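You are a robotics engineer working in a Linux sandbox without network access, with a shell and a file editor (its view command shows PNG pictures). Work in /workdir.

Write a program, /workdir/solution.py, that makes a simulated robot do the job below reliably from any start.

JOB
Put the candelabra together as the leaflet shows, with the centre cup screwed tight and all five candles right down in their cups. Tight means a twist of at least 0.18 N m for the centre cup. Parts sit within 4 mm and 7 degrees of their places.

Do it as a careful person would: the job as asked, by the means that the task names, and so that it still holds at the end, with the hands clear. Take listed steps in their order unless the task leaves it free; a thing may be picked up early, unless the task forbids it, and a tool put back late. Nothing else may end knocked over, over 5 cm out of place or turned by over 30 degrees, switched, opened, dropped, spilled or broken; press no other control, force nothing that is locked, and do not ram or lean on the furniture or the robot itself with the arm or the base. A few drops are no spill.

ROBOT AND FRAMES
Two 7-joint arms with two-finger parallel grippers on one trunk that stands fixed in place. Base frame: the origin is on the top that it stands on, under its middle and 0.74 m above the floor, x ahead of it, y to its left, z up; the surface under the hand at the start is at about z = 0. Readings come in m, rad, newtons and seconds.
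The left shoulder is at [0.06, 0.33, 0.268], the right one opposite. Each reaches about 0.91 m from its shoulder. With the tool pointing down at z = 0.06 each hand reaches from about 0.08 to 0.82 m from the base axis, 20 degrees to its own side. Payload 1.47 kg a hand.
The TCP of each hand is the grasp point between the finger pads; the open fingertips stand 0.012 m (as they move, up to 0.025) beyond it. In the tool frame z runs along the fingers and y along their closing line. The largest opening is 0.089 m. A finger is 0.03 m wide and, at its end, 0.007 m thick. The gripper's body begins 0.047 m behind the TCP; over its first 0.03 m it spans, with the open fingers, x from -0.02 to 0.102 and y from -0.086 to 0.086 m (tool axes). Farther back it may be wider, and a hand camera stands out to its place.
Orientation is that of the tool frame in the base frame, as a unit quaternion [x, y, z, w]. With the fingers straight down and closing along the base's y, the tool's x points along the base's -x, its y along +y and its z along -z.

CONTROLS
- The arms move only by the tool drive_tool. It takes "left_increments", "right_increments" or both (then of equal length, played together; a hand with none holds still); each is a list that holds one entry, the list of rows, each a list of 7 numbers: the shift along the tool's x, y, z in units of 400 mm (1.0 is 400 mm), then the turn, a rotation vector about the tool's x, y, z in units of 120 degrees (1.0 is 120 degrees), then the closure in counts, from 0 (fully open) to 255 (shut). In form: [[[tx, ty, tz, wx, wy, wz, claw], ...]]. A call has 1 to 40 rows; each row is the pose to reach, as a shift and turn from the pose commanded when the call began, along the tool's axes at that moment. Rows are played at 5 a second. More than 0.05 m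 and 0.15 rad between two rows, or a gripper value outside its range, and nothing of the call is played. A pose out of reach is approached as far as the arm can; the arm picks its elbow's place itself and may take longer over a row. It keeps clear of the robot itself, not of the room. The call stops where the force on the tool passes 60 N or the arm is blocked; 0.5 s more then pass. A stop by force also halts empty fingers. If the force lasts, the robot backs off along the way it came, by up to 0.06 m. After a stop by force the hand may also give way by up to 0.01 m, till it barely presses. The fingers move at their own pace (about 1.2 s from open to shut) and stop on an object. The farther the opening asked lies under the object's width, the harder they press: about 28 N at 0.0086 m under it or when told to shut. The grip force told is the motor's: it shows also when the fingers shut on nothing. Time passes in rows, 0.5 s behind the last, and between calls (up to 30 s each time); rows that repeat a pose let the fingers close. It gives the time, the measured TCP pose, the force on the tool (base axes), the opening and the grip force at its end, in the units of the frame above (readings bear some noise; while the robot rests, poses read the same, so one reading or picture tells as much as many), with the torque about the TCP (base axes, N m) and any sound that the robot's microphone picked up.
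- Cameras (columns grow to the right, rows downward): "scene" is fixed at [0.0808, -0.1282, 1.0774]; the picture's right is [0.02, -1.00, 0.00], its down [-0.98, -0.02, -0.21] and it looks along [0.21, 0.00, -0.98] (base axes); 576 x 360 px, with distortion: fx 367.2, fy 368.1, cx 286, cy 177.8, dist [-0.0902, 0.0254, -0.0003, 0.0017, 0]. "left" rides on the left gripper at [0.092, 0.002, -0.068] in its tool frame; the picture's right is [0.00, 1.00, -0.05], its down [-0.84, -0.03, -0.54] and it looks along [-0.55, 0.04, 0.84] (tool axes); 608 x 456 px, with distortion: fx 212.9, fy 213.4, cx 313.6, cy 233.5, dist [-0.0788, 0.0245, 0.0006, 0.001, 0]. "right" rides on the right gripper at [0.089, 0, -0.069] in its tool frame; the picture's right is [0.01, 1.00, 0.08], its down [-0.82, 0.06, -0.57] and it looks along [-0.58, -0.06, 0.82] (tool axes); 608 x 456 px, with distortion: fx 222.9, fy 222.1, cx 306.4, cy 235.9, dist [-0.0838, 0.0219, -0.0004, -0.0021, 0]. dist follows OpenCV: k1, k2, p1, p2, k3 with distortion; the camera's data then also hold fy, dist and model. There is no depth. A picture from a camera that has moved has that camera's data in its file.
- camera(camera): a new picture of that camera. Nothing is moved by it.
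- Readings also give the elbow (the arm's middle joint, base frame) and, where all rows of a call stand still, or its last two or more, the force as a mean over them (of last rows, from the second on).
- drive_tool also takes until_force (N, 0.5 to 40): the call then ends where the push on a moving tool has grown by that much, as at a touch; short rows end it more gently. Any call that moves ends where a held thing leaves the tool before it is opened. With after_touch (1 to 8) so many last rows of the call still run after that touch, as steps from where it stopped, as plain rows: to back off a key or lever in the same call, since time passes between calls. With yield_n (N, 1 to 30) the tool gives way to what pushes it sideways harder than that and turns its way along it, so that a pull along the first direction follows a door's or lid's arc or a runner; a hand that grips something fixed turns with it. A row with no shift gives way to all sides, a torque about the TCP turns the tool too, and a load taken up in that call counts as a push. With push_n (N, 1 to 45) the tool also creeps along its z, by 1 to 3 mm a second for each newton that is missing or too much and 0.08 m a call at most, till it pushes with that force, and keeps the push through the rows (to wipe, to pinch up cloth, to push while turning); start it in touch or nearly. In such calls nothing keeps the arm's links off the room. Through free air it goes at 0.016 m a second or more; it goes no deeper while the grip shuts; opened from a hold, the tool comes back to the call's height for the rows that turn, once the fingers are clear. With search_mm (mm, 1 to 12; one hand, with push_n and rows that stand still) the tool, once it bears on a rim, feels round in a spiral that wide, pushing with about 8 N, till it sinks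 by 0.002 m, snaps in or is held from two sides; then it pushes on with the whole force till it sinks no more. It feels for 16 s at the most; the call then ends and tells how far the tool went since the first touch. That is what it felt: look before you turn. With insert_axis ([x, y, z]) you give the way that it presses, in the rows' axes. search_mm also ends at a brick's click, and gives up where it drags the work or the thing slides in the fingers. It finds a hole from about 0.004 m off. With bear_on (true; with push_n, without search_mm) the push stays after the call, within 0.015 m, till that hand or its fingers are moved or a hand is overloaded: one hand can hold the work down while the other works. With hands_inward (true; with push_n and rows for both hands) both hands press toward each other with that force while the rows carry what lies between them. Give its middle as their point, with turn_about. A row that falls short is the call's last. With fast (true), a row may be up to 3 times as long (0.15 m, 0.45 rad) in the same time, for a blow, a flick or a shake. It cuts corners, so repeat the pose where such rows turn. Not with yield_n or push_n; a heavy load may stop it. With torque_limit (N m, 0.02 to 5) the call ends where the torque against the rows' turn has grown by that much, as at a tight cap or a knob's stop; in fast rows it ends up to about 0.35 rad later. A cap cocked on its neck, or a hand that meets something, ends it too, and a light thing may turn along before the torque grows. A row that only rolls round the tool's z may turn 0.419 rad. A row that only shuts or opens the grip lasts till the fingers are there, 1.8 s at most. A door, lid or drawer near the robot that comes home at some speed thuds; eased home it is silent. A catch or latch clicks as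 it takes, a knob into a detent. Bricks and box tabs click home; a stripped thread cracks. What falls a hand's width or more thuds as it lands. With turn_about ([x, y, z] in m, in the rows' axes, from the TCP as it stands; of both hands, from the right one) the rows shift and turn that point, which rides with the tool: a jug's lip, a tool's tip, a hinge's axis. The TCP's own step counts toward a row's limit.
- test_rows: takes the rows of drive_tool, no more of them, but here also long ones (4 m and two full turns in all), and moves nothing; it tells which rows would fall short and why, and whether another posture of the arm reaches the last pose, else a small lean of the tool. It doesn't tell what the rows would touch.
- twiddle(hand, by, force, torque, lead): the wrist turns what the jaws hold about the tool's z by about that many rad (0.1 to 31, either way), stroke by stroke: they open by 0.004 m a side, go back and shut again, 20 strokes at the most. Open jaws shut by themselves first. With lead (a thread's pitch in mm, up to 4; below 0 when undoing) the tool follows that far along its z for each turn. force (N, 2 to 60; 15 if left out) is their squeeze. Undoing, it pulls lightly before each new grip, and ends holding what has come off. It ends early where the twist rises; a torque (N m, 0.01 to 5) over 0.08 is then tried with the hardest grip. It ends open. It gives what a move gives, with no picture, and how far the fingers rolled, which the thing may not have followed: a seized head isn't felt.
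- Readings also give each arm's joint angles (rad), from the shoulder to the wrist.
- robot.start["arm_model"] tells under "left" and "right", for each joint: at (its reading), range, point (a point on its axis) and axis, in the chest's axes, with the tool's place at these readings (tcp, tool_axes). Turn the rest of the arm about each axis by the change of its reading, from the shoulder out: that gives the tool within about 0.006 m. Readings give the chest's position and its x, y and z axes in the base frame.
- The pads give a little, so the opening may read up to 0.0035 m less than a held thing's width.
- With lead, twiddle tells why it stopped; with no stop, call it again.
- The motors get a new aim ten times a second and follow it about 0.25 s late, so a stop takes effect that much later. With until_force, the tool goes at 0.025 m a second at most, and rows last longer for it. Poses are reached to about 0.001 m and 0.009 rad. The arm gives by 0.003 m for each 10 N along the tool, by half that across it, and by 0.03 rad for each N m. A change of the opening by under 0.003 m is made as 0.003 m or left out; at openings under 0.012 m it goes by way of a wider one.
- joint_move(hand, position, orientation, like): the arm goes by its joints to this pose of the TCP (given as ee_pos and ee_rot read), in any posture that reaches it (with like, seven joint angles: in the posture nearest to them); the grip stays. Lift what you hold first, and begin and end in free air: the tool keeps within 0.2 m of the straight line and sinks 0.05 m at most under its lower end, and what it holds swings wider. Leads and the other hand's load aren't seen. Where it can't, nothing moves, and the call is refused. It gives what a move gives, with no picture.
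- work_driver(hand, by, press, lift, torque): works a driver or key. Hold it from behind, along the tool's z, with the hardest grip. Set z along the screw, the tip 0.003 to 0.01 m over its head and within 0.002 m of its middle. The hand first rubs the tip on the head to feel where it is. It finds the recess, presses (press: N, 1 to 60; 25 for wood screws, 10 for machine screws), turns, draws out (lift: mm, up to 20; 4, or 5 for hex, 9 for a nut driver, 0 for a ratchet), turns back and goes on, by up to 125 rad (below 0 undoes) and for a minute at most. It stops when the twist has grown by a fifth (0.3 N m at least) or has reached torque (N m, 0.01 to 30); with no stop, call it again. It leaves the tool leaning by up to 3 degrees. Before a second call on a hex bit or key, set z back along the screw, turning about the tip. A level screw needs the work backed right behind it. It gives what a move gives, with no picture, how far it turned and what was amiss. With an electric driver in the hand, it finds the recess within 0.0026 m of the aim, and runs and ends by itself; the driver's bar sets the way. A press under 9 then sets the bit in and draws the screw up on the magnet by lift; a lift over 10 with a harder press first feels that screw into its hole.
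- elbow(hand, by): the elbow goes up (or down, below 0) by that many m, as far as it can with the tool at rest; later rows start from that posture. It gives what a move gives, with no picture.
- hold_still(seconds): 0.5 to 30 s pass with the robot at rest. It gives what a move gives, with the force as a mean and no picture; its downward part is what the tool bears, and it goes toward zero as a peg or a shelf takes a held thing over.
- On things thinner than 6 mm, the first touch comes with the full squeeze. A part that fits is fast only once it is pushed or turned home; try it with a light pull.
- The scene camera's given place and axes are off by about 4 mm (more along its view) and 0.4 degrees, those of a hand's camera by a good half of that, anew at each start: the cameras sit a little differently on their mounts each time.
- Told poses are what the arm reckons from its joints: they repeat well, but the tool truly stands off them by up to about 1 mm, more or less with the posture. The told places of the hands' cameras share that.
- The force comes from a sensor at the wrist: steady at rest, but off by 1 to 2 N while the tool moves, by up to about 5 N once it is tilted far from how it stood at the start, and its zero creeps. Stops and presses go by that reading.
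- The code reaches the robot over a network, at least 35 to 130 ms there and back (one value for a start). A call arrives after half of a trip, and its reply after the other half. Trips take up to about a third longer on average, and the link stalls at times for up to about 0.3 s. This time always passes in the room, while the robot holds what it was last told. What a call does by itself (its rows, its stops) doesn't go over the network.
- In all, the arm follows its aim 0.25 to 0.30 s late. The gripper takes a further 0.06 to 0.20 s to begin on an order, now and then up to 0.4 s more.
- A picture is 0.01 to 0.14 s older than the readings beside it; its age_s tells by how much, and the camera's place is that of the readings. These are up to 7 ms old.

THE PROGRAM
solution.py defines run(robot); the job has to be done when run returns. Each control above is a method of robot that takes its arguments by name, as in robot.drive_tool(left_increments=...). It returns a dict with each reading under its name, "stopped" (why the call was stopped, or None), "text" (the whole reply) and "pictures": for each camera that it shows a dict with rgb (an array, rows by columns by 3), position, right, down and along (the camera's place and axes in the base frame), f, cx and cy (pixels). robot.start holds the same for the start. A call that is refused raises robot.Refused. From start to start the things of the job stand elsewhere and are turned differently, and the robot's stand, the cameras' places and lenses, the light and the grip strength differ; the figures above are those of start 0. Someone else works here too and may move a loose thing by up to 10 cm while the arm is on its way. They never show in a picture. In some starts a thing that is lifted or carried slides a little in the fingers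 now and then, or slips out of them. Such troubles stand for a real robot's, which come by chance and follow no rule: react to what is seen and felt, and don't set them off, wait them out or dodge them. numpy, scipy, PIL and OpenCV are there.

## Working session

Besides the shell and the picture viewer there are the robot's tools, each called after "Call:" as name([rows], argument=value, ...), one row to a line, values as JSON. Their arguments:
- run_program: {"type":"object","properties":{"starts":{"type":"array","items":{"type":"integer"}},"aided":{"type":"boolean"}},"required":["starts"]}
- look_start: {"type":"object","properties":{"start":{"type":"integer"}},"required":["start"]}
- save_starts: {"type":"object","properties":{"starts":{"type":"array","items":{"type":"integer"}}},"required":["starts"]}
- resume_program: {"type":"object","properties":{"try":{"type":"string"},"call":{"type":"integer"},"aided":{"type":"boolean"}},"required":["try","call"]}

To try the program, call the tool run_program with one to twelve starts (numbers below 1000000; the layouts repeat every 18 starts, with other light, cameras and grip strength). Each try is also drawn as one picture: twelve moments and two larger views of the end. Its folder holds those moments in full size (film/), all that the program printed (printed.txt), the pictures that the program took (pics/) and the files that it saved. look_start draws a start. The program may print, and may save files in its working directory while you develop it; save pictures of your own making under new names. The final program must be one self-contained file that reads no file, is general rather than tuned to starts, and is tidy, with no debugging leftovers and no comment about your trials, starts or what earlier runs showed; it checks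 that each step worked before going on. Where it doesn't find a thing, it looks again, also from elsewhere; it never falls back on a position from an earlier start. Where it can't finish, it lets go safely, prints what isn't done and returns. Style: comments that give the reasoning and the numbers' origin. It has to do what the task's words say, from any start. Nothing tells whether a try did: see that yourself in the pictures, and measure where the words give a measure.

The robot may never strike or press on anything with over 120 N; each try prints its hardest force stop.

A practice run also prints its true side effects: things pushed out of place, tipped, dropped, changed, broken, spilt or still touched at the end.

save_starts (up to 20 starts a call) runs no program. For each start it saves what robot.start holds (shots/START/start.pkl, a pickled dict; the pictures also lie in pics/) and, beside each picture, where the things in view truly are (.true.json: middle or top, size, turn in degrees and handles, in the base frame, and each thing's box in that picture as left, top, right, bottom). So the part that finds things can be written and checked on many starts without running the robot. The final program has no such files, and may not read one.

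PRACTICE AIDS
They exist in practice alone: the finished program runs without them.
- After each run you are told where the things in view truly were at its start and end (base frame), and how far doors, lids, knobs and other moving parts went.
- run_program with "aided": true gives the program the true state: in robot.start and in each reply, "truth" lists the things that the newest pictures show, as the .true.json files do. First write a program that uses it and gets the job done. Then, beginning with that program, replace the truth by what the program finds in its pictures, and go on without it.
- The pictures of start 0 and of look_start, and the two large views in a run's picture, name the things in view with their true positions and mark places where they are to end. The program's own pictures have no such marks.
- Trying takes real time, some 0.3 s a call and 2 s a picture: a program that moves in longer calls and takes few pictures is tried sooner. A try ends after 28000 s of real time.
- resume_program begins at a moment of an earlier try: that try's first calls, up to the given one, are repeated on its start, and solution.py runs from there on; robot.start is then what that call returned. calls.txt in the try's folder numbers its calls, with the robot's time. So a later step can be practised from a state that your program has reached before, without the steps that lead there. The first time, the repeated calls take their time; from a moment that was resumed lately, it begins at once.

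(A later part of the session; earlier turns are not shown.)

```bash
cd /workdir && cat src/p1_shapes.py && cat dev/log.py && cat dev/lib.py
```

```text
"""Assemble the candelabra with two arms and their hand cameras."""
import collections
import contextlib
import copy
import itertools
from functools import cache, cached_property

import cv2
import numpy as np
from scipy import ndimage
from scipy.spatial import ConvexHull, cKDTree
from scipy.spatial.transform import Rotation

MM = 0.001
DEG = np.pi / 180
X, Y, Z = np.eye(3)
inv = np.linalg.inv


# ---------------------------------------------------------------------------
# Poses: 4 x 4 matrices, or stacks of them
# ---------------------------------------------------------------------------

def norm(v):
    return np.linalg.norm(v, axis=-1)


def unit(v):
    return v / (norm(v)[..., None] + 1e-12)


def wrap(angle, period=2 * np.pi):
    return (angle + period / 2) % period - period / 2


def heading(v):
    return np.arctan2(v[..., 1], v[..., 0])


def shift(v):
    v = np.asarray(v, float)
    pose = np.tile(np.eye(4), v.shape[:-1] + (1, 1))
    pose[..., :3, 3] = v
    return pose


def turn(axis, angle=1.0):
    vector = np.asarray(angle, float)[..., None] * axis
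    pose = shift(0 * vector)
    pose[..., :3, :3] = Rotation.from_rotvec(vector.reshape(-1, 3)).as_matrix().reshape(vector.shape + (3,))
    return pose


def place(pose):
    return pose[..., :3, 3]


def rotvec(pose):
    return Rotation.from_matrix(pose[..., :3, :3]).as_rotvec()


def carry(pose, points):
    """Points given in the frame of a pose, seen from outside."""
    return points @ np.swapaxes(pose[..., :3, :3], -1, -2) + (place(pose)[:, None] if pose.ndim == 3 else place(pose))


def about(point, motion):
    """The motion with its turn made about this point."""
    return shift(point) @ motion @ shift(-point)


def apart(a, b):
    """How far two poses differ; a turn counts as at 0.1 m from their origin."""
    error = inv(a) @ b
    return np.maximum(norm(place(error)), 0.1 * norm(rotvec(error)))


def lattice(*axes):
    return np.stack(np.meshgrid(*axes, indexing="ij"), -1).reshape(-1, len(axes))


def span(reach, step):
    """Steps to both sides of zero."""
    count = round(reach / step)
    return np.arange(-count, count + 1) * step


# ---------------------------------------------------------------------------
# Shapes of the parts, in mm. A body is a pair: its edge elements (point,
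# tangent, the normals of the two faces that meet there) and a test for inside.
# ---------------------------------------------------------------------------

PITCH = 1.5  # mm between edge elements, some 3 px at working distance
FACETS = 48  # such a polygon lies within 0.2 % of its circle


def stations(a, b):
    count = max(1, round(norm(b - a) / PITCH))
    return a + (b - a) * (np.arange(count)[:, None] + 0.5) / count


def elements(*columns):
    return np.stack(np.broadcast_arrays(*columns), -2).reshape(-1, 4, 3)


def spun(vectors, axis, count, phase=0.0):
    """Copies of the vectors, evenly spread round the axis."""
    return carry(turn(axis, (np.arange(count) + phase) * 2 * np.pi / count), np.atleast_2d(vectors))


def sleeve(points, tangent, normal, axis):
    """Lengthwise elements of a round face; the two that the view grazes form its outline."""
    return elements(spun(points, axis, FACETS), spun(tangent, axis, FACETS),
                    spun(normal, axis, FACETS, -0.5), spun(normal, axis, FACETS, 0.5))


def turned(profile, x=0.0):
    """A body of revolution about the upright through x. Its (radius, height) corners run up the outside."""
    corners = np.array([(r, 0, z) for r, z in profile], float)
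    following = np.roll(corners, -1, 0)
    normals = np.cross(Y, unit(following - corners))
    edges = []
    for a, b, before, after in zip(corners, following, np.roll(normals, 1, 0), normals):
        if a[0] > 0:
            edges.append(elements(*(spun(v, Z, round(2 * np.pi * a[0] / PITCH)) for v in (a, Y, before, after))))
        if a[0] + b[0] > 0 and abs(b[2] - a[2]) > PITCH:
            edges.append(sleeve(stations(a, b), unit(b - a), after, Z))
    edges = np.concatenate(edges)
    edges[:, 0, 0] += x
    section = np.zeros((2000, 3000), np.uint8)  # at 0.1 mm
    cv2.fillPoly(section, [np.round(np.array(profile) * 10).astype(np.int32)], 1)
    return edges, lambda px, py, pz: section[(pz * 10).astype(int), (np.hypot(px - x, py) * 10).astype(int)] > 0


def tube(path, radius):
    """A round rod along (x, z) corners."""
    corners = np.array([(x, 0, z) for x, z in path], float)
    edges, core = [], []
    for a, b in zip(corners, corners[1:]):
        core.append(stations(a, b))
        edges.append(sleeve(core[-1] - a + radius * Y, unit(b - a), Y, unit(b - a)))
        edges[-1][:, 0] += a
    core = cKDTree(np.concatenate(core)[:, ::2])
    return np.concatenate(edges), lambda px, py, pz: (
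        np.hypot(core.query(np.stack(np.broadcast_arrays(px, pz), -1))[0], py) < radius)


def square(side, bottom, top, hole=False):
    """A square post, or a square hole, round the z axis."""
    edges, sign = [], -1 if hole else 1
    for out, along in ((X, Y), (Y, -X), (-X, -Y), (-Y, X)):
        a, b = (out - along) * side / 2, (out + along) * side / 2
        edges += [elements(stations(a + top * Z, b + top * Z), along, Z, sign * out),
                  elements(stations(a + bottom * Z, b + bottom * Z), along, sign * Z, sign * out),
                  elements(stations(b + bottom * Z, b + top * Z), Z, sign * out, sign * along)]
    return np.concatenate(edges), lambda px, py, pz: (
        (np.maximum(abs(px), abs(py)) < side / 2) & (pz > bottom) & (pz < top))


class Shape:
    """A part's form in metres, with its origin in the middle of its underside and z up."""

    def __init__(self, name, colour, bodies, hole=None):
        self.name, self.colour = name, colour
        edges = np.concatenate([body[0] for body in bodies + [hole] if body])
        low, high = np.floor(edges[:, 0].min(0)), np.ceil(edges[:, 0].max(0))
        cells = np.ix_(*(np.arange(a, b) + 0.5 for a, b in zip(low, high)))
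        solid = np.any([inside(*cells) for _, inside in bodies], axis=0)
        self.solid = np.pad(solid & ~hole[1](*cells) if hole else solid, 1)
        self.low, self.high = low * MM, high * MM
        self.middle, self.radius = (self.low + self.high) / 2, norm(self.high - self.low) / 2
        self.points, self.tangents, self.normals = edges[:, 0] * MM, edges[:, 1], edges[:, 2:]
        self.crease = (edges[:, 2] * edges[:, 3]).sum(1) < np.cos(35 * DEG)
        skin = np.argwhere(self.solid & ~ndimage.binary_erosion(self.solid))
        self.cloud = (skin[np.unique(skin // 5, axis=0, return_index=True)[1]] - 0.5) * MM + self.low

    def contains(self, points):
        cells = ((points - self.low) / MM + 1).astype(int).clip(0, np.array(self.solid.shape) - 1)
        return self.solid[cells[..., 0], cells[..., 1], cells[..., 2]]

    def blocks(self, points, eye):
        """Which sight lines from the points to the eye pass through the part (all in its own frame)."""
        enter, leave = cross_box(points, eye, self.low, self.high)
        hit = enter < leave
        steps = enter[hit, None] + (leave - enter)[hit, None] * np.linspace(0, 1, round(self.high[2] / (1.5 * MM)) + 20)
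        hit[hit] = self.contains(points[hit, None] + steps[..., None] * (eye - points[hit])[:, None]).any(1)
        return hit


def cross_box(points, eye, low, high):
    """Shares of the way from each point to the eye at which it enters and leaves a box."""
    a, b = (low - points) / (eye - points + 1e-12), (high - points) / (eye - points + 1e-12)
    return np.minimum(a, b).max(-1).clip(0, None), np.maximum(a, b).min(-1).clip(None, 1)


# The profiles were traced from close side views of the parts, rectified to scale.
SOCKET = [(0, 0), (14, 0), (16, 2.4), (9, 7), (9, 11), (19, 15.8), (19, 17.8), (14.1, 17.8), (14.1, 42), (12.1, 42),
          (10.8, 40.4), (10.8, 22), (0, 22)]


def branch(name, arm):
    """A hub with a square hole and a candle socket on each side, arm mm from its middle."""
    bend = [(15, 8), (0.28 * arm, 8), (0.43 * arm, 23), (0.51 * arm, 25), (0.59 * arm, 23), (0.74 * arm, 8), (arm - 9, 8)]
    bodies = [turned([(0, 0), (15, 0), (16, 1), (16, 15), (15, 16), (0, 16)])]
    for side in (-1, 1):
        bodies += [turned(SOCKET, side * arm), tube([(side * x, z) for x, z in bend], 4.5)]
    return Shape(name, "silver", bodies, square(12.6, 0, 16, hole=True))


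LONG, SHORT = branch("long branch", 115), branch("short branch", 85)
FOOT = Shape("foot", "silver", [
    turned([(0, 0), (60, 0), (60, 5), (47, 14), (19, 27), (11, 40), (16, 46), (10, 56), (12, 72), (9, 86), (16, 90),
            (16, 95), (0, 95)]),
    square(11.3, 95, 148.5), turned([(0, 148), (3.8, 148), (3.8, 161), (0, 161)])])
BEAD = Shape("bead", "gold", [turned([
    (9.6, 0), (13, 0), (16.3, 3), (17.9, 7), (18.5, 11), (17.9, 15), (16.3, 19), (13, 22), (9.6, 22), (8.7, 21),
    (8.7, 1)])])
CUP = Shape("centre cup", "silver", [turned([
    (4, 0), (12, 0), (12, 14), (17, 18), (17, 23), (14, 26), (14, 46), (12, 46), (10.8, 44.4), (10.8, 26), (0, 26),
    (0, 16), (4, 16)])])
PAN = Shape("drip pan", "gold", [turned([(14.8, 0), (23, 0), (28, 4.5), (28, 10.7), (24.8, 10.7), (22, 3.7), (14.8, 3.7)])])
CANDLE = Shape("candle", "red", [turned([(0, 0), (10.5, 0), (10.5, 88), (3, 100), (0, 100)])])


# ======================= development logging (not part of the final program) =======================
import pickle as _pk, time as _time
np.set_printoptions(suppress=True, precision=2, linewidth=220)
_LOG = {'views': [], 'calls': 0}
def _save():
    _pk.dump(_LOG, open('log.pkl', 'wb'))
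_look = Arm.look
def _look2(self):
    r = self.robot.camera(camera=self.name); p = r['pictures'][self.name]; _LOG['calls'] += 1
    v = View(p, self.mount, self.pose, self.opening); v.index = len(_LOG['views']); v.truth = r.get('truth')
    job = _LOG_JOB[0] if _LOG_JOB else None
    _LOG['views'].append(dict(cam=self.name, pic={k: x for k, x in p.items() if k != 'rgb'}, tool=self.pose, opening=self.opening, mount=self.mount.error.copy(),
        truth=r.get('truth'), call=_LOG['calls'], level=job.table.level if job else 0, things=[(t.shape.name, t.pose.copy(), t is self.held) for t in job.things] if job else []))
    print(f'  [{_LOG["calls"]}] look {v.index} {self.name}')
    return v
_LOG_JOB = []
Arm.look = _look2
def lean_and_yaw(pose):
    axis = np.cross(-Z, pose[:3, 2])
    lean = unit(axis) * np.arctan2(norm(axis), -pose[2, 2])
    return lean, heading((turn(-lean) @ pose @ DOWN)[:3, 0])
_note = Arm.note
def _note2(self, reading, aim=None):
    _LOG['calls'] += 1
    r = _note(self, reading, aim)
    import sys
    names = []; f = sys._getframe(1)
    while f and len(names) < 3:
        if not f.f_code.co_name.startswith('_') and f.f_code.co_name not in ('drive', 'swing', 'run', '<module>'): names.append(f.f_code.co_name)
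        f = f.f_back
    lean, yaw = lean_and_yaw(self.pose)
    extra = {k: v for k, v in reading.items() if not k.startswith(('left', 'right', 'chest')) and k not in ('text', 'pictures', 'truth', 'time', 'stopped')}
    print(f'    [{_LOG["calls"]}]', '<'.join(names), self.name[0], (place(self.pose) * 1000).round(1), 'e', ((place(self.pose) - place(self.aim)) * 1000).round(1), 'yaw %.1f lean %.1f' % (yaw / DEG, norm(lean) / DEG), 'F', self.read('ft_force'), 'M', self.read('moment'), 'op %.1f' % (self.opening * 1000),
          'q', self.read('joint angles').round(1), 't', reading['time'], ('STOP ' + r[:70]) if r else '', extra or '')
    return r
Arm.note = _note2
import io as _io, zlib as _zlib
class _P(_pk.Pickler):
    def persistent_id(self, o):
        if isinstance(o, Shape): return ('shape', o.name)
        if isinstance(o, type) and globals().get(o.__name__) is o and o.__module__ == Shape.__module__: return ('class', o.__name__)
        if isinstance(o, View): return ('none',)
        if _LOG_JOB and o is _LOG_JOB[0].robot: return ('robot',)
def _snap(tag, extra=None):
    if not _LOG_JOB: return
    f = _io.BytesIO(); _P(f).dump((_LOG_JOB[0], extra)); S = _LOG.setdefault('snaps', [])
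    S.append((tag, _LOG['calls'], _zlib.compress(f.getvalue(), 1))); return len(S) - 1
_tinit = Trouble.__init__
def _tinit2(self, *a):
    import sys
    loc = {k: v for k, v in sys._getframe(1).f_locals.items() if isinstance(v, (Arm, Thing, Seat)) or isinstance(v, np.ndarray) and v.size <= 16}
    print('  TROUBLE', *a, '[snap %s]' % _snap(a[0] if a else '', loc)); _tinit(self, *a)
Trouble.__init__ = _tinit2
_pinit = Planner.__init__
def _pinit2(self, robot):
    _pinit(self, robot); _LOG_JOB[:] = [self]; _LOG['start'] = {k: v for k, v in robot.start.items() if k != 'pictures'}
Planner.__init__ = _pinit2
_NAMES = {'bead': 'spacer bead', 'candle': 'red candle', 'foot': 'candelabra foot'}
def _err(t):
    for e in _LOG['views'][::-1][:12]:
        c = [x for x in e['truth'] or [] if x['name'] == _NAMES.get(t.shape.name, t.shape.name)]
        if c:
            x = min(c, key=lambda x: norm(t.middle - x['centre']))
            if norm(t.middle - x['centre']) > 0.03 and len(c) < KIT.get(t.shape, 1): continue
            s = 'err %s' % ((t.middle - x['centre']) * 1000).round(1)
            if t.shape in (LONG, SHORT, FOOT): s += ' yaw %.1f' % (wrap(heading(t.pose[:3, 0]) - x['yaw'] * DEG, np.pi / 2) / DEG)
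            return s + ' tilt %.1f/%d' % (np.arccos(min(1, t.pose[2, 2])) / DEG, x['tilt'])
    return 'at %s tilt %.1f yaw %.1f' % ((t.middle * 1000).round(1), np.arccos(min(1, t.pose[2, 2])) / DEG, heading(t.pose[:3, 0]) / DEG)
def _wrap(owner, name, after, before=None):
    f = owner[name] if isinstance(owner, dict) else getattr(owner, name)
    def g(*a, **k):
        b = before(*a, **k) if before else None
        t = _time.process_time(); r = f(*a, **k)
        s = after(r, b, *a, **k)
        if s: print('*', name, s, '(%.1fs)' % (_time.process_time() - t))
        return r
    g.__code__ = g.__code__.replace(co_name='_g')
    owner.__setitem__(name, g) if isinstance(owner, dict) else setattr(owner, name, g)
import sys as _sys
_wrap(globals(), 'track', lambda r, b, g, *a, **k: None if _sys._getframe(2).f_code.co_name in ('identify', 'prop_up', 'has_strayed') else '%s %.2f %s' % (g[0].shape.name, r, _err(g[0])))
_wrap(globals(), 'candidates', lambda r, b, s, *a: '%s %s' % (s.name, [round(float(x[0]), 2) for x in r[:KIT.get(s, 1) + 3]]))
_wrap(Job, 'identify', lambda r, b, j, t: '%s %.2f %s' % (t.shape.name, r, _err(t)))
_wrap(Job, 'find', lambda r, b, *a, **k: '; '.join(t.shape.name + ' ' + _err(t) for t in r))
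_wrap(Job, 'has_strayed', lambda r, b, j, t, v: r and t.shape.name + ' ' + _err(t))
_wrap(Job, 'calibrate', lambda r, b, j: ' '.join('%s %s %s' % (arm.name, place(arm.mount.error) * 1000, rotvec(arm.mount.error) / DEG) for arm in j.arms) + ' level %.1f foot %s' % (j.table.level * 1000, _err(j.foot)))
_wrap(Job, 'nudge', lambda r, b, j, t: '%s from %s to %s' % (t.shape.name, b, t.middle), lambda j, t: t.middle)
_wrap(Job, 'rehearse', lambda r, b, j: str([round(float(x[0]), 2) for x in r]))
_wrap(Job, 'plan', lambda r, b, j, seat, *a, **k: r.arm and '#%s %s %s slant %.0f cost %.2f from %s/%.0f to %s/%.0f %s' % ([s.part for s in j.seats].index(seat.part), seat.part.shape.name, r.arm.name, np.arctan2(r.grasp.tool[2, 0], -r.grasp.tool[2, 2]) / DEG, r.cost, place(r.start), np.arccos(r.start[2, 2].clip(-1, 1)) / DEG, place(r.goal), np.arccos(r.goal[2, 2].clip(-1, 1)) / DEG, r.kind))
_wrap(Job, 'gauge', lambda r, b, j, seat, views: '%s rise %s agree %.2f %s' % (seat.part.shape.name, r and round(r * 1000, 1), agreement([seat.part], views, others=j.things)[0], _err(seat.part)))
_wrap(Job, 'sight_held', lambda r, b, j, arm, v: '%s agree %.2f moved %s %s %s' % (arm.held.shape.name, agreement([arm.held], [v])[0], ((carry(arm.grip, arm.held.shape.middle) - carry(b, arm.held.shape.middle)) * 1000).round(1), (rotvec(arm.grip @ inv(b)) / DEG).round(1), _err(arm.held)), lambda j, arm, v: arm.grip.copy())
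_wrap(Job, 'lower', lambda r, b, j, arm, seat, home: '%s %s calls %d off(tool) %s' % (arm.held.shape.name, r, _LOG['calls'] - b, (place(inv(home) @ arm.pose) * 1000).round(1)), lambda *a: _LOG['calls'])
_wrap(Job, 'sight_post', lambda r, b, j, v: _err(j.foot))
for _n in ('advance', 'set_aside', 'tighten', 'recover'): _wrap(Job, _n, lambda *a: None, lambda j, seat, n=_n: print('* ====', n, seat.part.shape.name, 'after call', _LOG['calls'], '[snap %s]' % _snap(n, seat)))
_run = run
def run(robot):
    t = _time.process_time()
    try: _run(robot)
    finally:
        _save(); print(' ' * 3000); print('cpu', round(_time.process_time() - t), 'calls', _LOG['calls'], 'views', len(_LOG['views']))
import sys,glob,pickle,time,os
sys.path.insert(0,'/workdir/dev')
from util import load,sheet,grid
for f in sorted(glob.glob('/workdir/src/p*.py')): exec(compile(open(f).read(),f,'exec'))
np.set_printoptions(suppress=True,precision=2,linewidth=200)
BY={'long branch':LONG,'short branch':SHORT,'spacer bead':BEAD,'drip pan':PAN,'red candle':CANDLE,'centre cup':CUP,'candelabra foot':FOOT}
def view_of(f,mounts):
    p,d=load(f); c=d['cam']; s=d['state']; m=mounts.setdefault(c,Mount())
    if c=='scene': v=View(p,m)
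    else:
        T=shift(s[c+'_ee_pos']); T[:3,:3]=Rotation.from_quat(s[c+'_ee_rot']).as_matrix()
        v=View(p,m,T,s[c+'_opening'])
    v.truth=d['reply'].get('truth'); v.cam=c; return v
def truth_things(tr):
    out=[]
    for t in tr:
        if t['name'] in BY:
            s=BY[t['name']]; out.append(Thing(s,shift([*t['centre'][:2],t['foot_top_z'][0]])@turn(Z,t['yaw']*DEG)))
    return out
def overlay(v,group,others=(),size=600,pad=1.25,dots=True,gain=1.0):
    pts,tg=v.outline(group,others)
    if len(pts)==0: return np.zeros((size,size,3),np.uint8)
    uv=v.project(pts); c=(uv.min(0)+uv.max(0))/2; k=size/(pad*np.ptp(uv,axis=0).max()+4)
    M=np.array([[k,0,size/2-k*c[0]],[0,k,size/2-k*c[1]]])
    im=cv2.warpAffine(v.rgb,M,(size,size),flags=cv2.INTER_CUBIC)
    im=(255*(im/255.)**(0.75)).astype(np.uint8)
    if dots:
        for q in (uv-c)*k+size/2: cv2.circle(im,(int(q[0]*16),int(q[1]*16)),20,(0,255,255),-1,cv2.LINE_AA,4)
    return im
class FakeRobot:
    def __init__(s,start): s.start=start
    def camera(s,camera): return s.start
def start_of(i): return pickle.load(open(f'/workdir/shots/{i}/start.pkl','rb'))
SH={s.name:s for s in BY.values()}
def run_views(d,shared=True):
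    L=pickle.load(open(d+'/log.pkl','rb')); fs=[f for f in sorted(glob.glob(d+'/pics/*.png'),key=lambda f:int(os.path.basename(f).split('_')[0])) if '/000_' not in f and 'scene' not in f]
    fs=fs[-len(L['views']):]
    assert len(fs)==len(L['views']),(len(fs),len(L['views']))
    M={'left':Mount(),'right':Mount()}; V=[]
    for k,(f,e) in enumerate(zip(fs,L['views'])):
        m=M[e['cam']]
        if not shared: m=Mount(); m.error=e['mount']
        v=View(dict(e['pic'],rgb=cv2.imread(f)[:,:,::-1]),m,e['tool'],e['opening']); v.truth=e['truth']; v.cam=e['cam']; v.entry=e; v.index=k; V.append(v)
    return V,M,L
RUNS=[f'/workdir/runs/013_start{i}' for i in range(18,27)]+[f'/workdir/runs/014_start{i}' for i in range(27,36)]
def all_truth(V):
    out=[]
    for v in V:
        for t in v.truth or []:
            if not any(t['name']==o['name'] and norm(np.array(t['centre'])-o['centre'])<0.005 for o in out): out.append(t)
    return out
def true_level(tr): return [t['foot_top_z'][0] for t in tr if t['name']=='candelabra foot'][0]

import io,zlib
def restore(d,k,robot=None):
    L=pickle.load(open(d+'/log.pkl','rb')); tag,call,blob=L['snaps'][k]
    class U(pickle.Unpickler):
        def persistent_load(self,p): return {'shape':lambda:SH[p[1]],'class':lambda:globals()[p[1]],'none':lambda:None,'robot':lambda:robot}[p[0]]()
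    return U(io.BytesIO(zlib.decompress(blob))).load()
def put(arm,pose,q=None):
    q=arm.solve(pose[None])[0][0] if q is None else q
    arm.reading=dict(arm.reading); arm.reading[arm.name+'_ee_pos']=place(pose); arm.reading[arm.name+'_ee_rot']=Rotation.from_matrix(pose[:3,:3]).as_quat(); arm.reading[arm.name+'_joint angles']=q; arm.aim=pose
    if arm.held: arm.held.pose=pose@arm.grip
def map_image(job,k=4):
    H=job.table.heights.reshape(len(job.table.xs),-1)
    ins=(job.table.inset(job.table.cells)>0).reshape(H.shape)
    im=cv2.applyColorMap((H/0.28*255).astype(np.uint8),cv2.COLORMAP_JET); im[~ins]//=3
    im=cv2.resize(im[::-1,::-1],None,fx=k,fy=k,interpolation=0)
    px=lambda p:(int((job.table.ys[-1]-p[1])/0.01*k+k/2),int((job.table.xs[-1]-p[0])/0.01*k+k/2))
    for t in job.things:
        for p in t.cloud: cv2.circle(im,px(p),1,{'red':(0,0,255),'gold':(0,200,255),'silver':(200,200,200)}[t.shape.colour],-1)
    for a in job.arms:
        for b in a.balls(a.read('joint angles')[None])[0]: cv2.circle(im,px(b),int(b[3]*100*k),(255,255,255),1)
    return im
SL=[0, 12, -12, 22, -22, 32, -32, 41, -41, 52, 62, -62, 90, -90]
def tilt(p): return np.arccos(p[2,2].clip(-1,1))/DEG
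def say(r,shape):
    i=(GRASPS[shape]+BY_SOCKET.get(shape,[])).index(r.grasp)
    return '%s hold %d slant %d cost %.2f from %s/%.0f to %s/%.0f %s'%(r.arm.name,i//14,SL[i%14],r.cost,place(r.start),tilt(r.start),place(r.goal) if r.goal is not None else '',tilt(r.goal) if r.goal is not None else 0,r.kind or '')
def snaps(d): return [(k,s[0]) for k,s in enumerate(pickle.load(open(d+'/log.pkl','rb'))['snaps'])]
_restore=restore
def restore(d,k,robot=None):
    job,x=_restore(d,k,robot)
    t=job.table
    if not hasattr(t,'shoulders'):
        t.shoulders=np.array([a.shoulder for a in job.arms]); t.bases=(t.shoulders+spun(.11*X,Z,8)).reshape(-1,3)
        bare = ndimage.binary_opening((t.heights == 0).reshape(len(t.xs), -1), np.ones((4, 4)))
        t.edges=ConvexHull(np.vstack([t.cells[bare.ravel()], t.bases])[:, :2]).equations
    for a in job.arms:
        if not hasattr(a,'tried'): a.tried=[]
    return job,x

def slant(g): return round(np.arctan2(g.tool[2,0],-g.tool[2,2])/DEG)
def say(r,shape=None):
    return '%s slant %d cost %.2f from %s/%.0f to %s/%.0f %s'%(r.arm.name,slant(r.grasp),r.cost,place(r.start),tilt(r.start),place(r.goal) if r.goal is not None else '',tilt(r.goal) if r.goal is not None else 0,r.kind or '')
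```

```bash
cd /workdir && cat src/p6_handle.py
```

```text
# ---------------------------------------------------------------------------
# Handling the parts
# ---------------------------------------------------------------------------

PLAY = 0.02  # the jaws open that much wider than the part
HOVER = 0.06  # the hand takes a last look from that far off
BARRED = 9.0  # the cost of what can't be done
STOPOVER = 0.6  # the cost of setting a part down on its way, where a hand can take it afresh
ON_EDGE = turn(X, 77 * DEG)  # a pan that is let go like this falls the right way up
# Lifted by a socket, a branch would pry the jaws open. Raised no more than this, its far end stays on the table.
DRAGGED = shift(0.012 * Z)


class Grasp:
    """A hold across a round stretch of a part, with the tool at a slant to that stretch's axis, the frame's z."""

    def __init__(self, frame, width, floor, slant, sides):
        tool, ahead = turn(Y, slant) @ DOWN, -1 if slant > 0 else 1
        corner = carry(tool, np.array([ahead * 0.015, 0, fingertip(width)]))  # the lowest one of the pads
        # The nearer the slant is to 45 degrees, the more that corner alone touches the part, so it goes on the axis.
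        past = np.clip(-6 * MM / np.tan(1.99 * abs(slant) + 1e-6), -0.015, 0.015)
        self.tool, self.width = frame @ shift((ahead * past, 0, floor) - corner) @ tool, width
        self.awkwardness = 0.35 * min(abs(slant), 0.6)
        self.spins = turn(Z, np.arange(sides) * 2 * np.pi / sides)  # the part offers this hold from so many sides


def grasps(shape, sides, *holds):
    """The holds at all slants at which the hand's body and camera stay clear of the part."""
    slants = np.array([0, 12, -12, 22, -22, 32, -32, 41, -41, 52, 62, -62, 90, -90]) * DEG
    return [grasp for grasp in (Grasp(*hold, slant, sides) for hold in holds for slant in slants)
            if box_gap(carry(inv(grasp.tool), shape.cloud), hand_boxes(grasp.width)[6:]).min() > 3 * MM]


# Each hold gives its frame, its width, and the height in that frame down to which the fingers reach: just clear of the
# table, of a collar or bow, or of the candles next door. A part's first grasp is the one by which it is fitted.
GRASPS = {LONG: grasps(LONG, 2, (UPRIGHT, 0.032, 0.003)),
          SHORT: grasps(SHORT, 2, (UPRIGHT, 0.032, 0.003)),
          BEAD: grasps(BEAD, 16, (UPRIGHT, 0.037, 0.003)),
          PAN: grasps(PAN, 16, (UPRIGHT, 0.055, 0.002), (INVERTED, 0.055, -0.009)),
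          CUP: grasps(CUP, 16, (UPRIGHT, 0.0285, 0.028), (INVERTED, 0.034, -0.028)),
          CANDLE: grasps(CANDLE, 16, (UPRIGHT, 0.021, 0.058), (INVERTED, 0.021, -0.04))}
# With the jaws closing along a branch, a fallen one can be rolled back up.
BY_SOCKET = {shape: grasps(shape, 1, *((shift(x * X) @ turn(Z, roll * DEG), 0.028, floor)
                                       for x, roll in lattice((-arm, arm), (-90, 90))))
             for shape, arm, floor in ((LONG, 0.115, 0.022), (SHORT, 0.085, 0.029))}
POKES = [Grasp(UPRIGHT, 0, 0.003, slant * DEG, 12) for slant in (0, 20, -20, 40)]  # empty fingers, to push with

# The start and the goal are poses of the part, turned about its axis to suit the hand.
# It is either fitted to its seat, or carried or dragged to a spot on the table.
Move = collections.namedtuple("Move", "cost arm grasp start goal kind", defaults=[None] * 5)


class Seat:
    """Where a part belongs on another, and how far above that place it comes free."""

    def __init__(self, part, base, offset, depth):
        self.part, self.base, self.offset, self.depth = part, base, offset, depth

    @property
    def pose(self):
        return self.base.pose @ self.offset

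    @property
    def grips(self):
        """Whether the part is a candle stuck in its socket: pulling at it would lift the whole stand."""
        return self.part.shape is CANDLE and norm(place(self.part.pose) - place(self.pose)) < self.depth - 5 * MM


class Handler(Lookout):
    """Chooses hand and grasp, picks parts up and sets them down."""

    def __init__(self, robot):
        super().__init__(robot)
        self.mishaps = 0  # in the present step

    def tools(self, grasp, poses):
        """Tool poses that hold a part at these poses, raised if the fingers would graze the table."""
        tools = poses @ grasp.tool
        lowest = carry(tools, lattice((-0.016, 0.016), (-grasp.width / 2, grasp.width / 2), [fingertip(grasp.width)]))
        return shift((self.table.level + 0.002 - lowest[..., 2].min(-1)).clip(0, None)[..., None] * Z) @ tools

    def beside(self, seat):
        """The obstacles for a hand at a seat: all but the post or socket itself."""
        points = self.obstacles([seat.part])
        return points[norm((points - place(seat.pose))[:, :2]) > 0.021]

    def efforts(self, arm, grasp, poses, points):
        """For each pose of a part: the least cost of holding it there, and that pose turned about its axis to suit."""
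        spun_poses = poses[:, None] @ grasp.spins
        tools = self.tools(grasp, spun_poses.reshape(-1, 4, 4))
        cost = BARRED * ((abs(tools[:, 2, 1]) > 0.2) | (tools[:, 2, 2] > -0.4))  # the jaws close level, from above
        for way in (0 * Z, -HOVER * tools[:, :3, 2], 2 * HOVER * Z):
            left = cost < TOO_RISKY
            if left.any():
                risk = self.judge(arm, grasp.width + PLAY, points, alone=True)
                cost[left] = np.maximum(cost[left], risk((shift(way) @ tools)[left]))
        # Of equally safe grasps, take a plain one near the hand, at an easy distance from the shoulder.
        cost += BARRED * (cost >= TOO_RISKY) + grasp.awkwardness + 0.1 * arm.miss(tools) + abs(tools[:, 2, 1])
        cost += 0.3 * abs(norm((place(tools) - arm.shoulder)[:, :2]) - 0.4)
        cost += sum(0.4 * pinch(apart(tool, tools), 0.06) for tool in arm.tried)  # so that another gets its turn
        cost = cost.reshape(len(poses), -1)
        return cost.min(1), spun_poses[np.arange(len(poses)), cost.argmin(1)]

    def least_efforts(self, thing, poses, onward=lambda arm, grasp: 0):
        """For each pose of a thing, the least cost of taking it there and going on with that hand and grasp."""
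        points, least = self.obstacles([thing]), np.full(len(poses), BARRED)
        for arm, grasp in itertools.product(self.arms, GRASPS[thing.shape]):
            if onward(arm, grasp) < BARRED:
                least = np.minimum(least, self.efforts(arm, grasp, poses, points)[0] + onward(arm, grasp))
        return least

    def takings(self, thing, choice=GRASPS):
        """The ways to take a thing from where it is, the cheapest first."""
        points, moves = self.obstacles([thing]), []
        for arm, grasp in itertools.product(self.arms, choice[thing.shape]):
            (cost,), (start,) = self.efforts(arm, grasp, thing.pose[None], points)
            moves.append(Move(cost, arm, grasp, start))
        return sorted(moves, key=lambda move: move.cost)

    def room(self, thing, poses):
        """How far a thing would be from all else at these poses, seen from above."""
        outlines = carry(poses, thing.shape.cloud[::7])[..., :2]
        return cKDTree(self.obstacles([thing])[:, :2]).query(outlines, distance_upper_bound=0.1)[0].min(1)

    def spots(self, thing, rest):
        """Poses at which a part could be set down: away from the branches, close by, and best where both hands reach."""
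        shape = thing.shape
        yaws = np.arange(0, 360, 45) if rest is not UPRIGHT else np.arange(0, 180, 22.5 if shape in BRANCHES else 180)
        points = lattice(np.arange(0.1, 0.7, 0.04), span(0.68, 0.04), [0])
        points = points[(self.table.inset(points) > 0.12) & (norm((points - self.foot.middle)[:, :2]) > 0.19)]
        poses = shift(points)[:, None] @ rested(shape, turn(Z, yaws * DEG) @ rest @ shift(-shape.middle), self.table.level)
        poses, points = poses.reshape(-1, 4, 4), points.repeat(len(yaws), 0)
        room = self.room(thing, poses) - 0.025 * (rest is not UPRIGHT)  # what lies needs more, to roll or topple
        cost = norm(points - 0.3 * X) + 0.3 * norm((points - thing.middle)[:, :2]) - 2 * room.clip(0, 0.06) + (room < 0.025)
        return poses[np.argsort(cost)[:np.clip((room > 0.025).sum(), 1, 16 * len(yaws))]]

    def plan(self, seat, aside):
        """The next move of a part toward its seat, if there is any; with aside, one that leaves it on the table.

        The goals come in stages: 0 is the seat, 1 upright on the table, 2 on its side there.
        """
        part, shape = seat.part, seat.part.shape

        @cache
        def goals(stage):
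            """Their poses, the obstacles there, and the cost that remains after each."""
            if stage == 0:
                return seat.pose[None], self.beside(seat), 0
            poses = self.spots(part, UPRIGHT if stage == 1 else ON_EDGE if shape is PAN else LYING)
            remains = self.least_efforts(part, poses, lambda arm, grasp: delivery(stage - 1, arm, grasp)[0])
            return poses, self.obstacles([part]), remains + STOPOVER

        @cache
        def delivery(stage, arm, grasp):
            """The cost to the end and the best goal, once the part is held that way."""
            if stage == 0 and grasp is not GRASPS[shape][0]:
                return BARRED, None
            poses, points, remains = goals(stage)
            costs, poses = self.efforts(arm, grasp, poses, points)
            return (costs + remains).min(), poses[(costs + remains).argmin()]

        best = Move(BARRED)
        for stage, move in itertools.product(range(aside, 3), self.takings(part)):
            if move.cost + stage * (STOPOVER + 0.4) < best.cost:  # a stopover's two further grasps cost 0.4 at least
                onward, goal = delivery(stage, move.arm, move.grasp)
                if move.cost + onward < best.cost:
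                    best = move._replace(cost=move.cost + onward, goal=goal, kind="carry" if stage else "fit")
        # A standing branch is dragged only if further looks have shown no more room round its hub.
        if not best.arm and shape in BRANCHES and (self.mishaps > 1 or not upright(part)):
            return self.plan_drag(part)
        return best

    def plan_drag(self, branch):
        """A move that stands a branch up by a socket and draws it to where its hub can be had."""
        shape, points, steps = branch.shape, self.obstacles([branch]), lattice(span(0.06, 0.03), span(0.06, 0.03), [0])
        goals = rested(shape, shift(branch.middle + steps) @ turn(Z, heading(branch.pose[:3, 0])), self.table.level)
        remains = self.least_efforts(branch, goals).clip(None, 2) + 5 * norm(steps) + 3 * pinch(self.room(branch, goals), 0.015)
        # It tips over at about 40 degrees, so from 25 it rocks down onto its feet.
        roll = np.arcsin(branch.pose[2, 1].clip(-1, 1)).clip(-25 * DEG, 25 * DEG)
        goals, best = rested(shape, goals @ turn(X, roll), self.table.level), Move(BARRED)
        for move in self.takings(branch, BY_SOCKET):
            if move.cost + remains.min() < best.cost:
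                costs = self.efforts(move.arm, move.grasp, goals, points)[0] + remains
                way = straight(branch.pose, goals[costs.argmin()], ROW_SHIFT)
                cost = costs.min() + self.efforts(move.arm, move.grasp, DRAGGED @ way, points)[0].max(initial=move.cost)
                if cost < best.cost:
                    best = move._replace(cost=cost, goal=way[-1], kind="drag")
        return best

    def take(self, thing, move):
        """Shut the fingers on a thing, after a last look at it."""
        arm, grasp, shape, thing.pose = move.arm, move.grasp, thing.shape, move.start
        arm.tried.append(self.tools(grasp, move.start))
        arm.open_to(grasp.width + PLAY)
        for _ in range(3):
            self.travel(arm, self.tools(grasp, thing.pose) @ shift(-HOVER * Z))
            before, swing = thing.pose, 0 if round_from_above(thing) else 0.01 / shape.radius
            if track([thing], [arm.look()], self.things, 0.015, swing) < SEEN[shape]:
                thing.pose = before
                raise Trouble(f"the {shape.name} is not where it was")
            if norm(carry(before, shape.cloud) - thing.cloud).max() < 6 * MM:
                break
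        tool = self.tools(grasp, thing.pose)
        if arm.feel(tool, 5) and arm.miss(tool) < 0.015:  # a fingertip on a neighbour's rim may get past with less play
            arm.move(arm.aim @ shift(-4 * MM * Z))
            arm.open_to(grasp.width + PLAY / 3)
            arm.feel(tool, 5, step=1.5 * MM)
        if arm.miss(tool) > 3 * MM:
            raise Trouble(f"the {arm.name} hand met something on its way to the {shape.name}")
        arm.open_to(0)
        # The pads give, so the opening may read up to 3.5 mm under the part's width.
        if not -5 * MM < arm.opening - grasp.width < 3 * MM:
            raise Trouble(f"the {shape.name} is not between the fingers as it should be")
        arm.held, arm.grasp, arm.grip, arm.width = thing, grasp, inv(arm.pose) @ thing.pose, arm.opening
        arm.grip[1, 3] -= carry(arm.grip @ grasp.tool, 0.02 * Z)[1]  # the jaws centre it

    def pick(self, thing, move):
        self.take(thing, move)
        move.arm.move(shift(HOVER * Z) @ move.arm.aim)
        move.arm.tried.append(self.tools(move.grasp, move.goal))

    def drag(self, branch, move):
        arm = move.arm
        self.take(branch, move)
        tool, arm.held = move.goal @ inv(arm.grip), None  # after a mishap it is to be let go, not carried off
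        arm.move(DRAGGED @ arm.aim)
        arm.feel(DRAGGED @ tool, 12)
        arm.feel(inv(DRAGGED) @ arm.aim, 3, step=1.5 * MM)
        self.let_go(arm)
        branch.pose = move.goal

    def nudge(self, part):
        """Push a part that no grasp gets at by 40 mm toward more room."""
        ways, options = spun(X, Z, 12)[:, 0], []
        goals = shift(0.04 * ways) @ part.pose
        remains = self.least_efforts(part, goals).clip(None, 2) + 3 * pinch(self.room(part, goals), 0.08)
        along, across = ((part.cloud - part.middle) @ axes.T for axes in (ways, np.cross(Z, ways)))
        behind = (along * (abs(across) < 0.015)).min(0)[:, None] - 0.03  # leaves the fingers some 12 mm off it
        starts = shift(np.r_[part.middle[:2], part.cloud[:, 2].min()] + behind * ways)
        for arm, poke in itertools.product(self.arms, POKES):
            costs, spots = self.efforts(arm, poke, starts, self.obstacles())
            tools = self.tools(poke, spots)
            risks = self.judge(arm, PLAY, self.obstacles([part]), alone=True)(shift(0.052 * ways) @ tools)
            options += zip(costs + risks + BARRED * (risks > 1) + remains, itertools.repeat(arm), tools, ways)
        cost, arm, tool, way = min(options, key=lambda option: option[0])
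        if cost > BARRED:
            raise NoWay(f"neither hand gets at the {part.shape.name}")
        arm.tried.append(tool)
        arm.open_to(PLAY)
        self.travel(arm, tool @ shift(-HOVER * Z))
        if not arm.feel(tool, 4):
            arm.feel(shift(0.052 * way) @ tool, 6)
            arm.feel(tool, 6)
        arm.move(tool @ shift(-HOVER * Z))
        part.pose = shift(0.04 * way) @ part.pose

    def sight_held(self, arm, view):
        """Measure how the part sits between the pads, where it may have slid or swivelled."""
        thing, tool = arm.held, arm.pose
        pads, swivel = tool @ shift(0.015 * Z), 3 * DEG * (thing.shape in BRANCHES)
        x, z, pitch, yaw = lattice(span(6 * MM, 1.5 * MM), np.arange(-3, 13, 1.5) * MM, span(8 * DEG, 4 * DEG),
                                   span(2 * swivel, 2 * DEG)).T
        motions = pads @ shift(np.c_[x, 0 * x, z]) @ turn(Y, pitch) @ turn(Z, yaw) @ inv(pads)
        slid = Thing(thing.shape, motions[agreement([thing], [view], motions, blur=1.5).argmax()] @ thing.pose)
        refine([thing], [view], [MM, MM, 0, DEG, 2 * DEG, swivel], frame=pads)
        refine([slid], [view], [MM, MM, MM, DEG, 2 * DEG, swivel], frame=pads)
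        # One picture tells depth poorly, so a slide counts only if it fits clearly better.
        if agreement([slid], [view])[0] > agreement([thing], [view])[0] + 0.04:
            thing.pose = slid.pose
        arm.grip = inv(tool) @ thing.pose

    def let_go(self, arm):
        arm.held = None
        arm.open_to(arm.opening + PLAY)
        arm.move(arm.aim @ shift(-0.07 * Z))

    def set_down(self, arm, goal):
        thing = arm.held
        self.travel(arm, shift(0.04 * Z) @ goal @ inv(arm.grip))
        self.sight_held(arm, arm.look())
        tool = goal @ inv(arm.grip)
        arm.move(shift(0.02 * Z) @ tool)
        arm.feel(shift(-3 * MM * Z) @ tool, 3, step=1.5 * MM)
        self.let_go(arm)
        thing.pose = goal

    def put_away(self, arm):
        """Set the held part down on any free spot; if there is no way to one, gently on what is below it."""
        thing = arm.held
        for rest in (UPRIGHT, LYING):
            costs, goals = self.efforts(arm, arm.grasp, self.spots(thing, rest), self.obstacles([thing]))
            for index in np.argsort(costs)[:min(4, (costs < BARRED).sum())]:
                with contextlib.suppress(NoWay):
                    self.set_down(arm, goals[index])
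                    return
        arm.feel(rested(thing.shape, thing.pose, self.table.level - 3 * MM) @ inv(arm.grip), 3)
        self.let_go(arm)

    def free_hands(self):
        """Back the hands out of whatever they are at, and set down what they hold."""
        for arm in self.arms:
            low = place(arm.pose)[2] < 0.28
            if low and not arm.held and arm.claw == 255:
                arm.open_to(arm.opening + PLAY)
            if low:
                arm.feel(shift(HOVER * Z) @ arm.aim if arm.held else arm.aim @ shift(-HOVER * Z), 12)
            if arm.held:
                self.put_away(arm)
```

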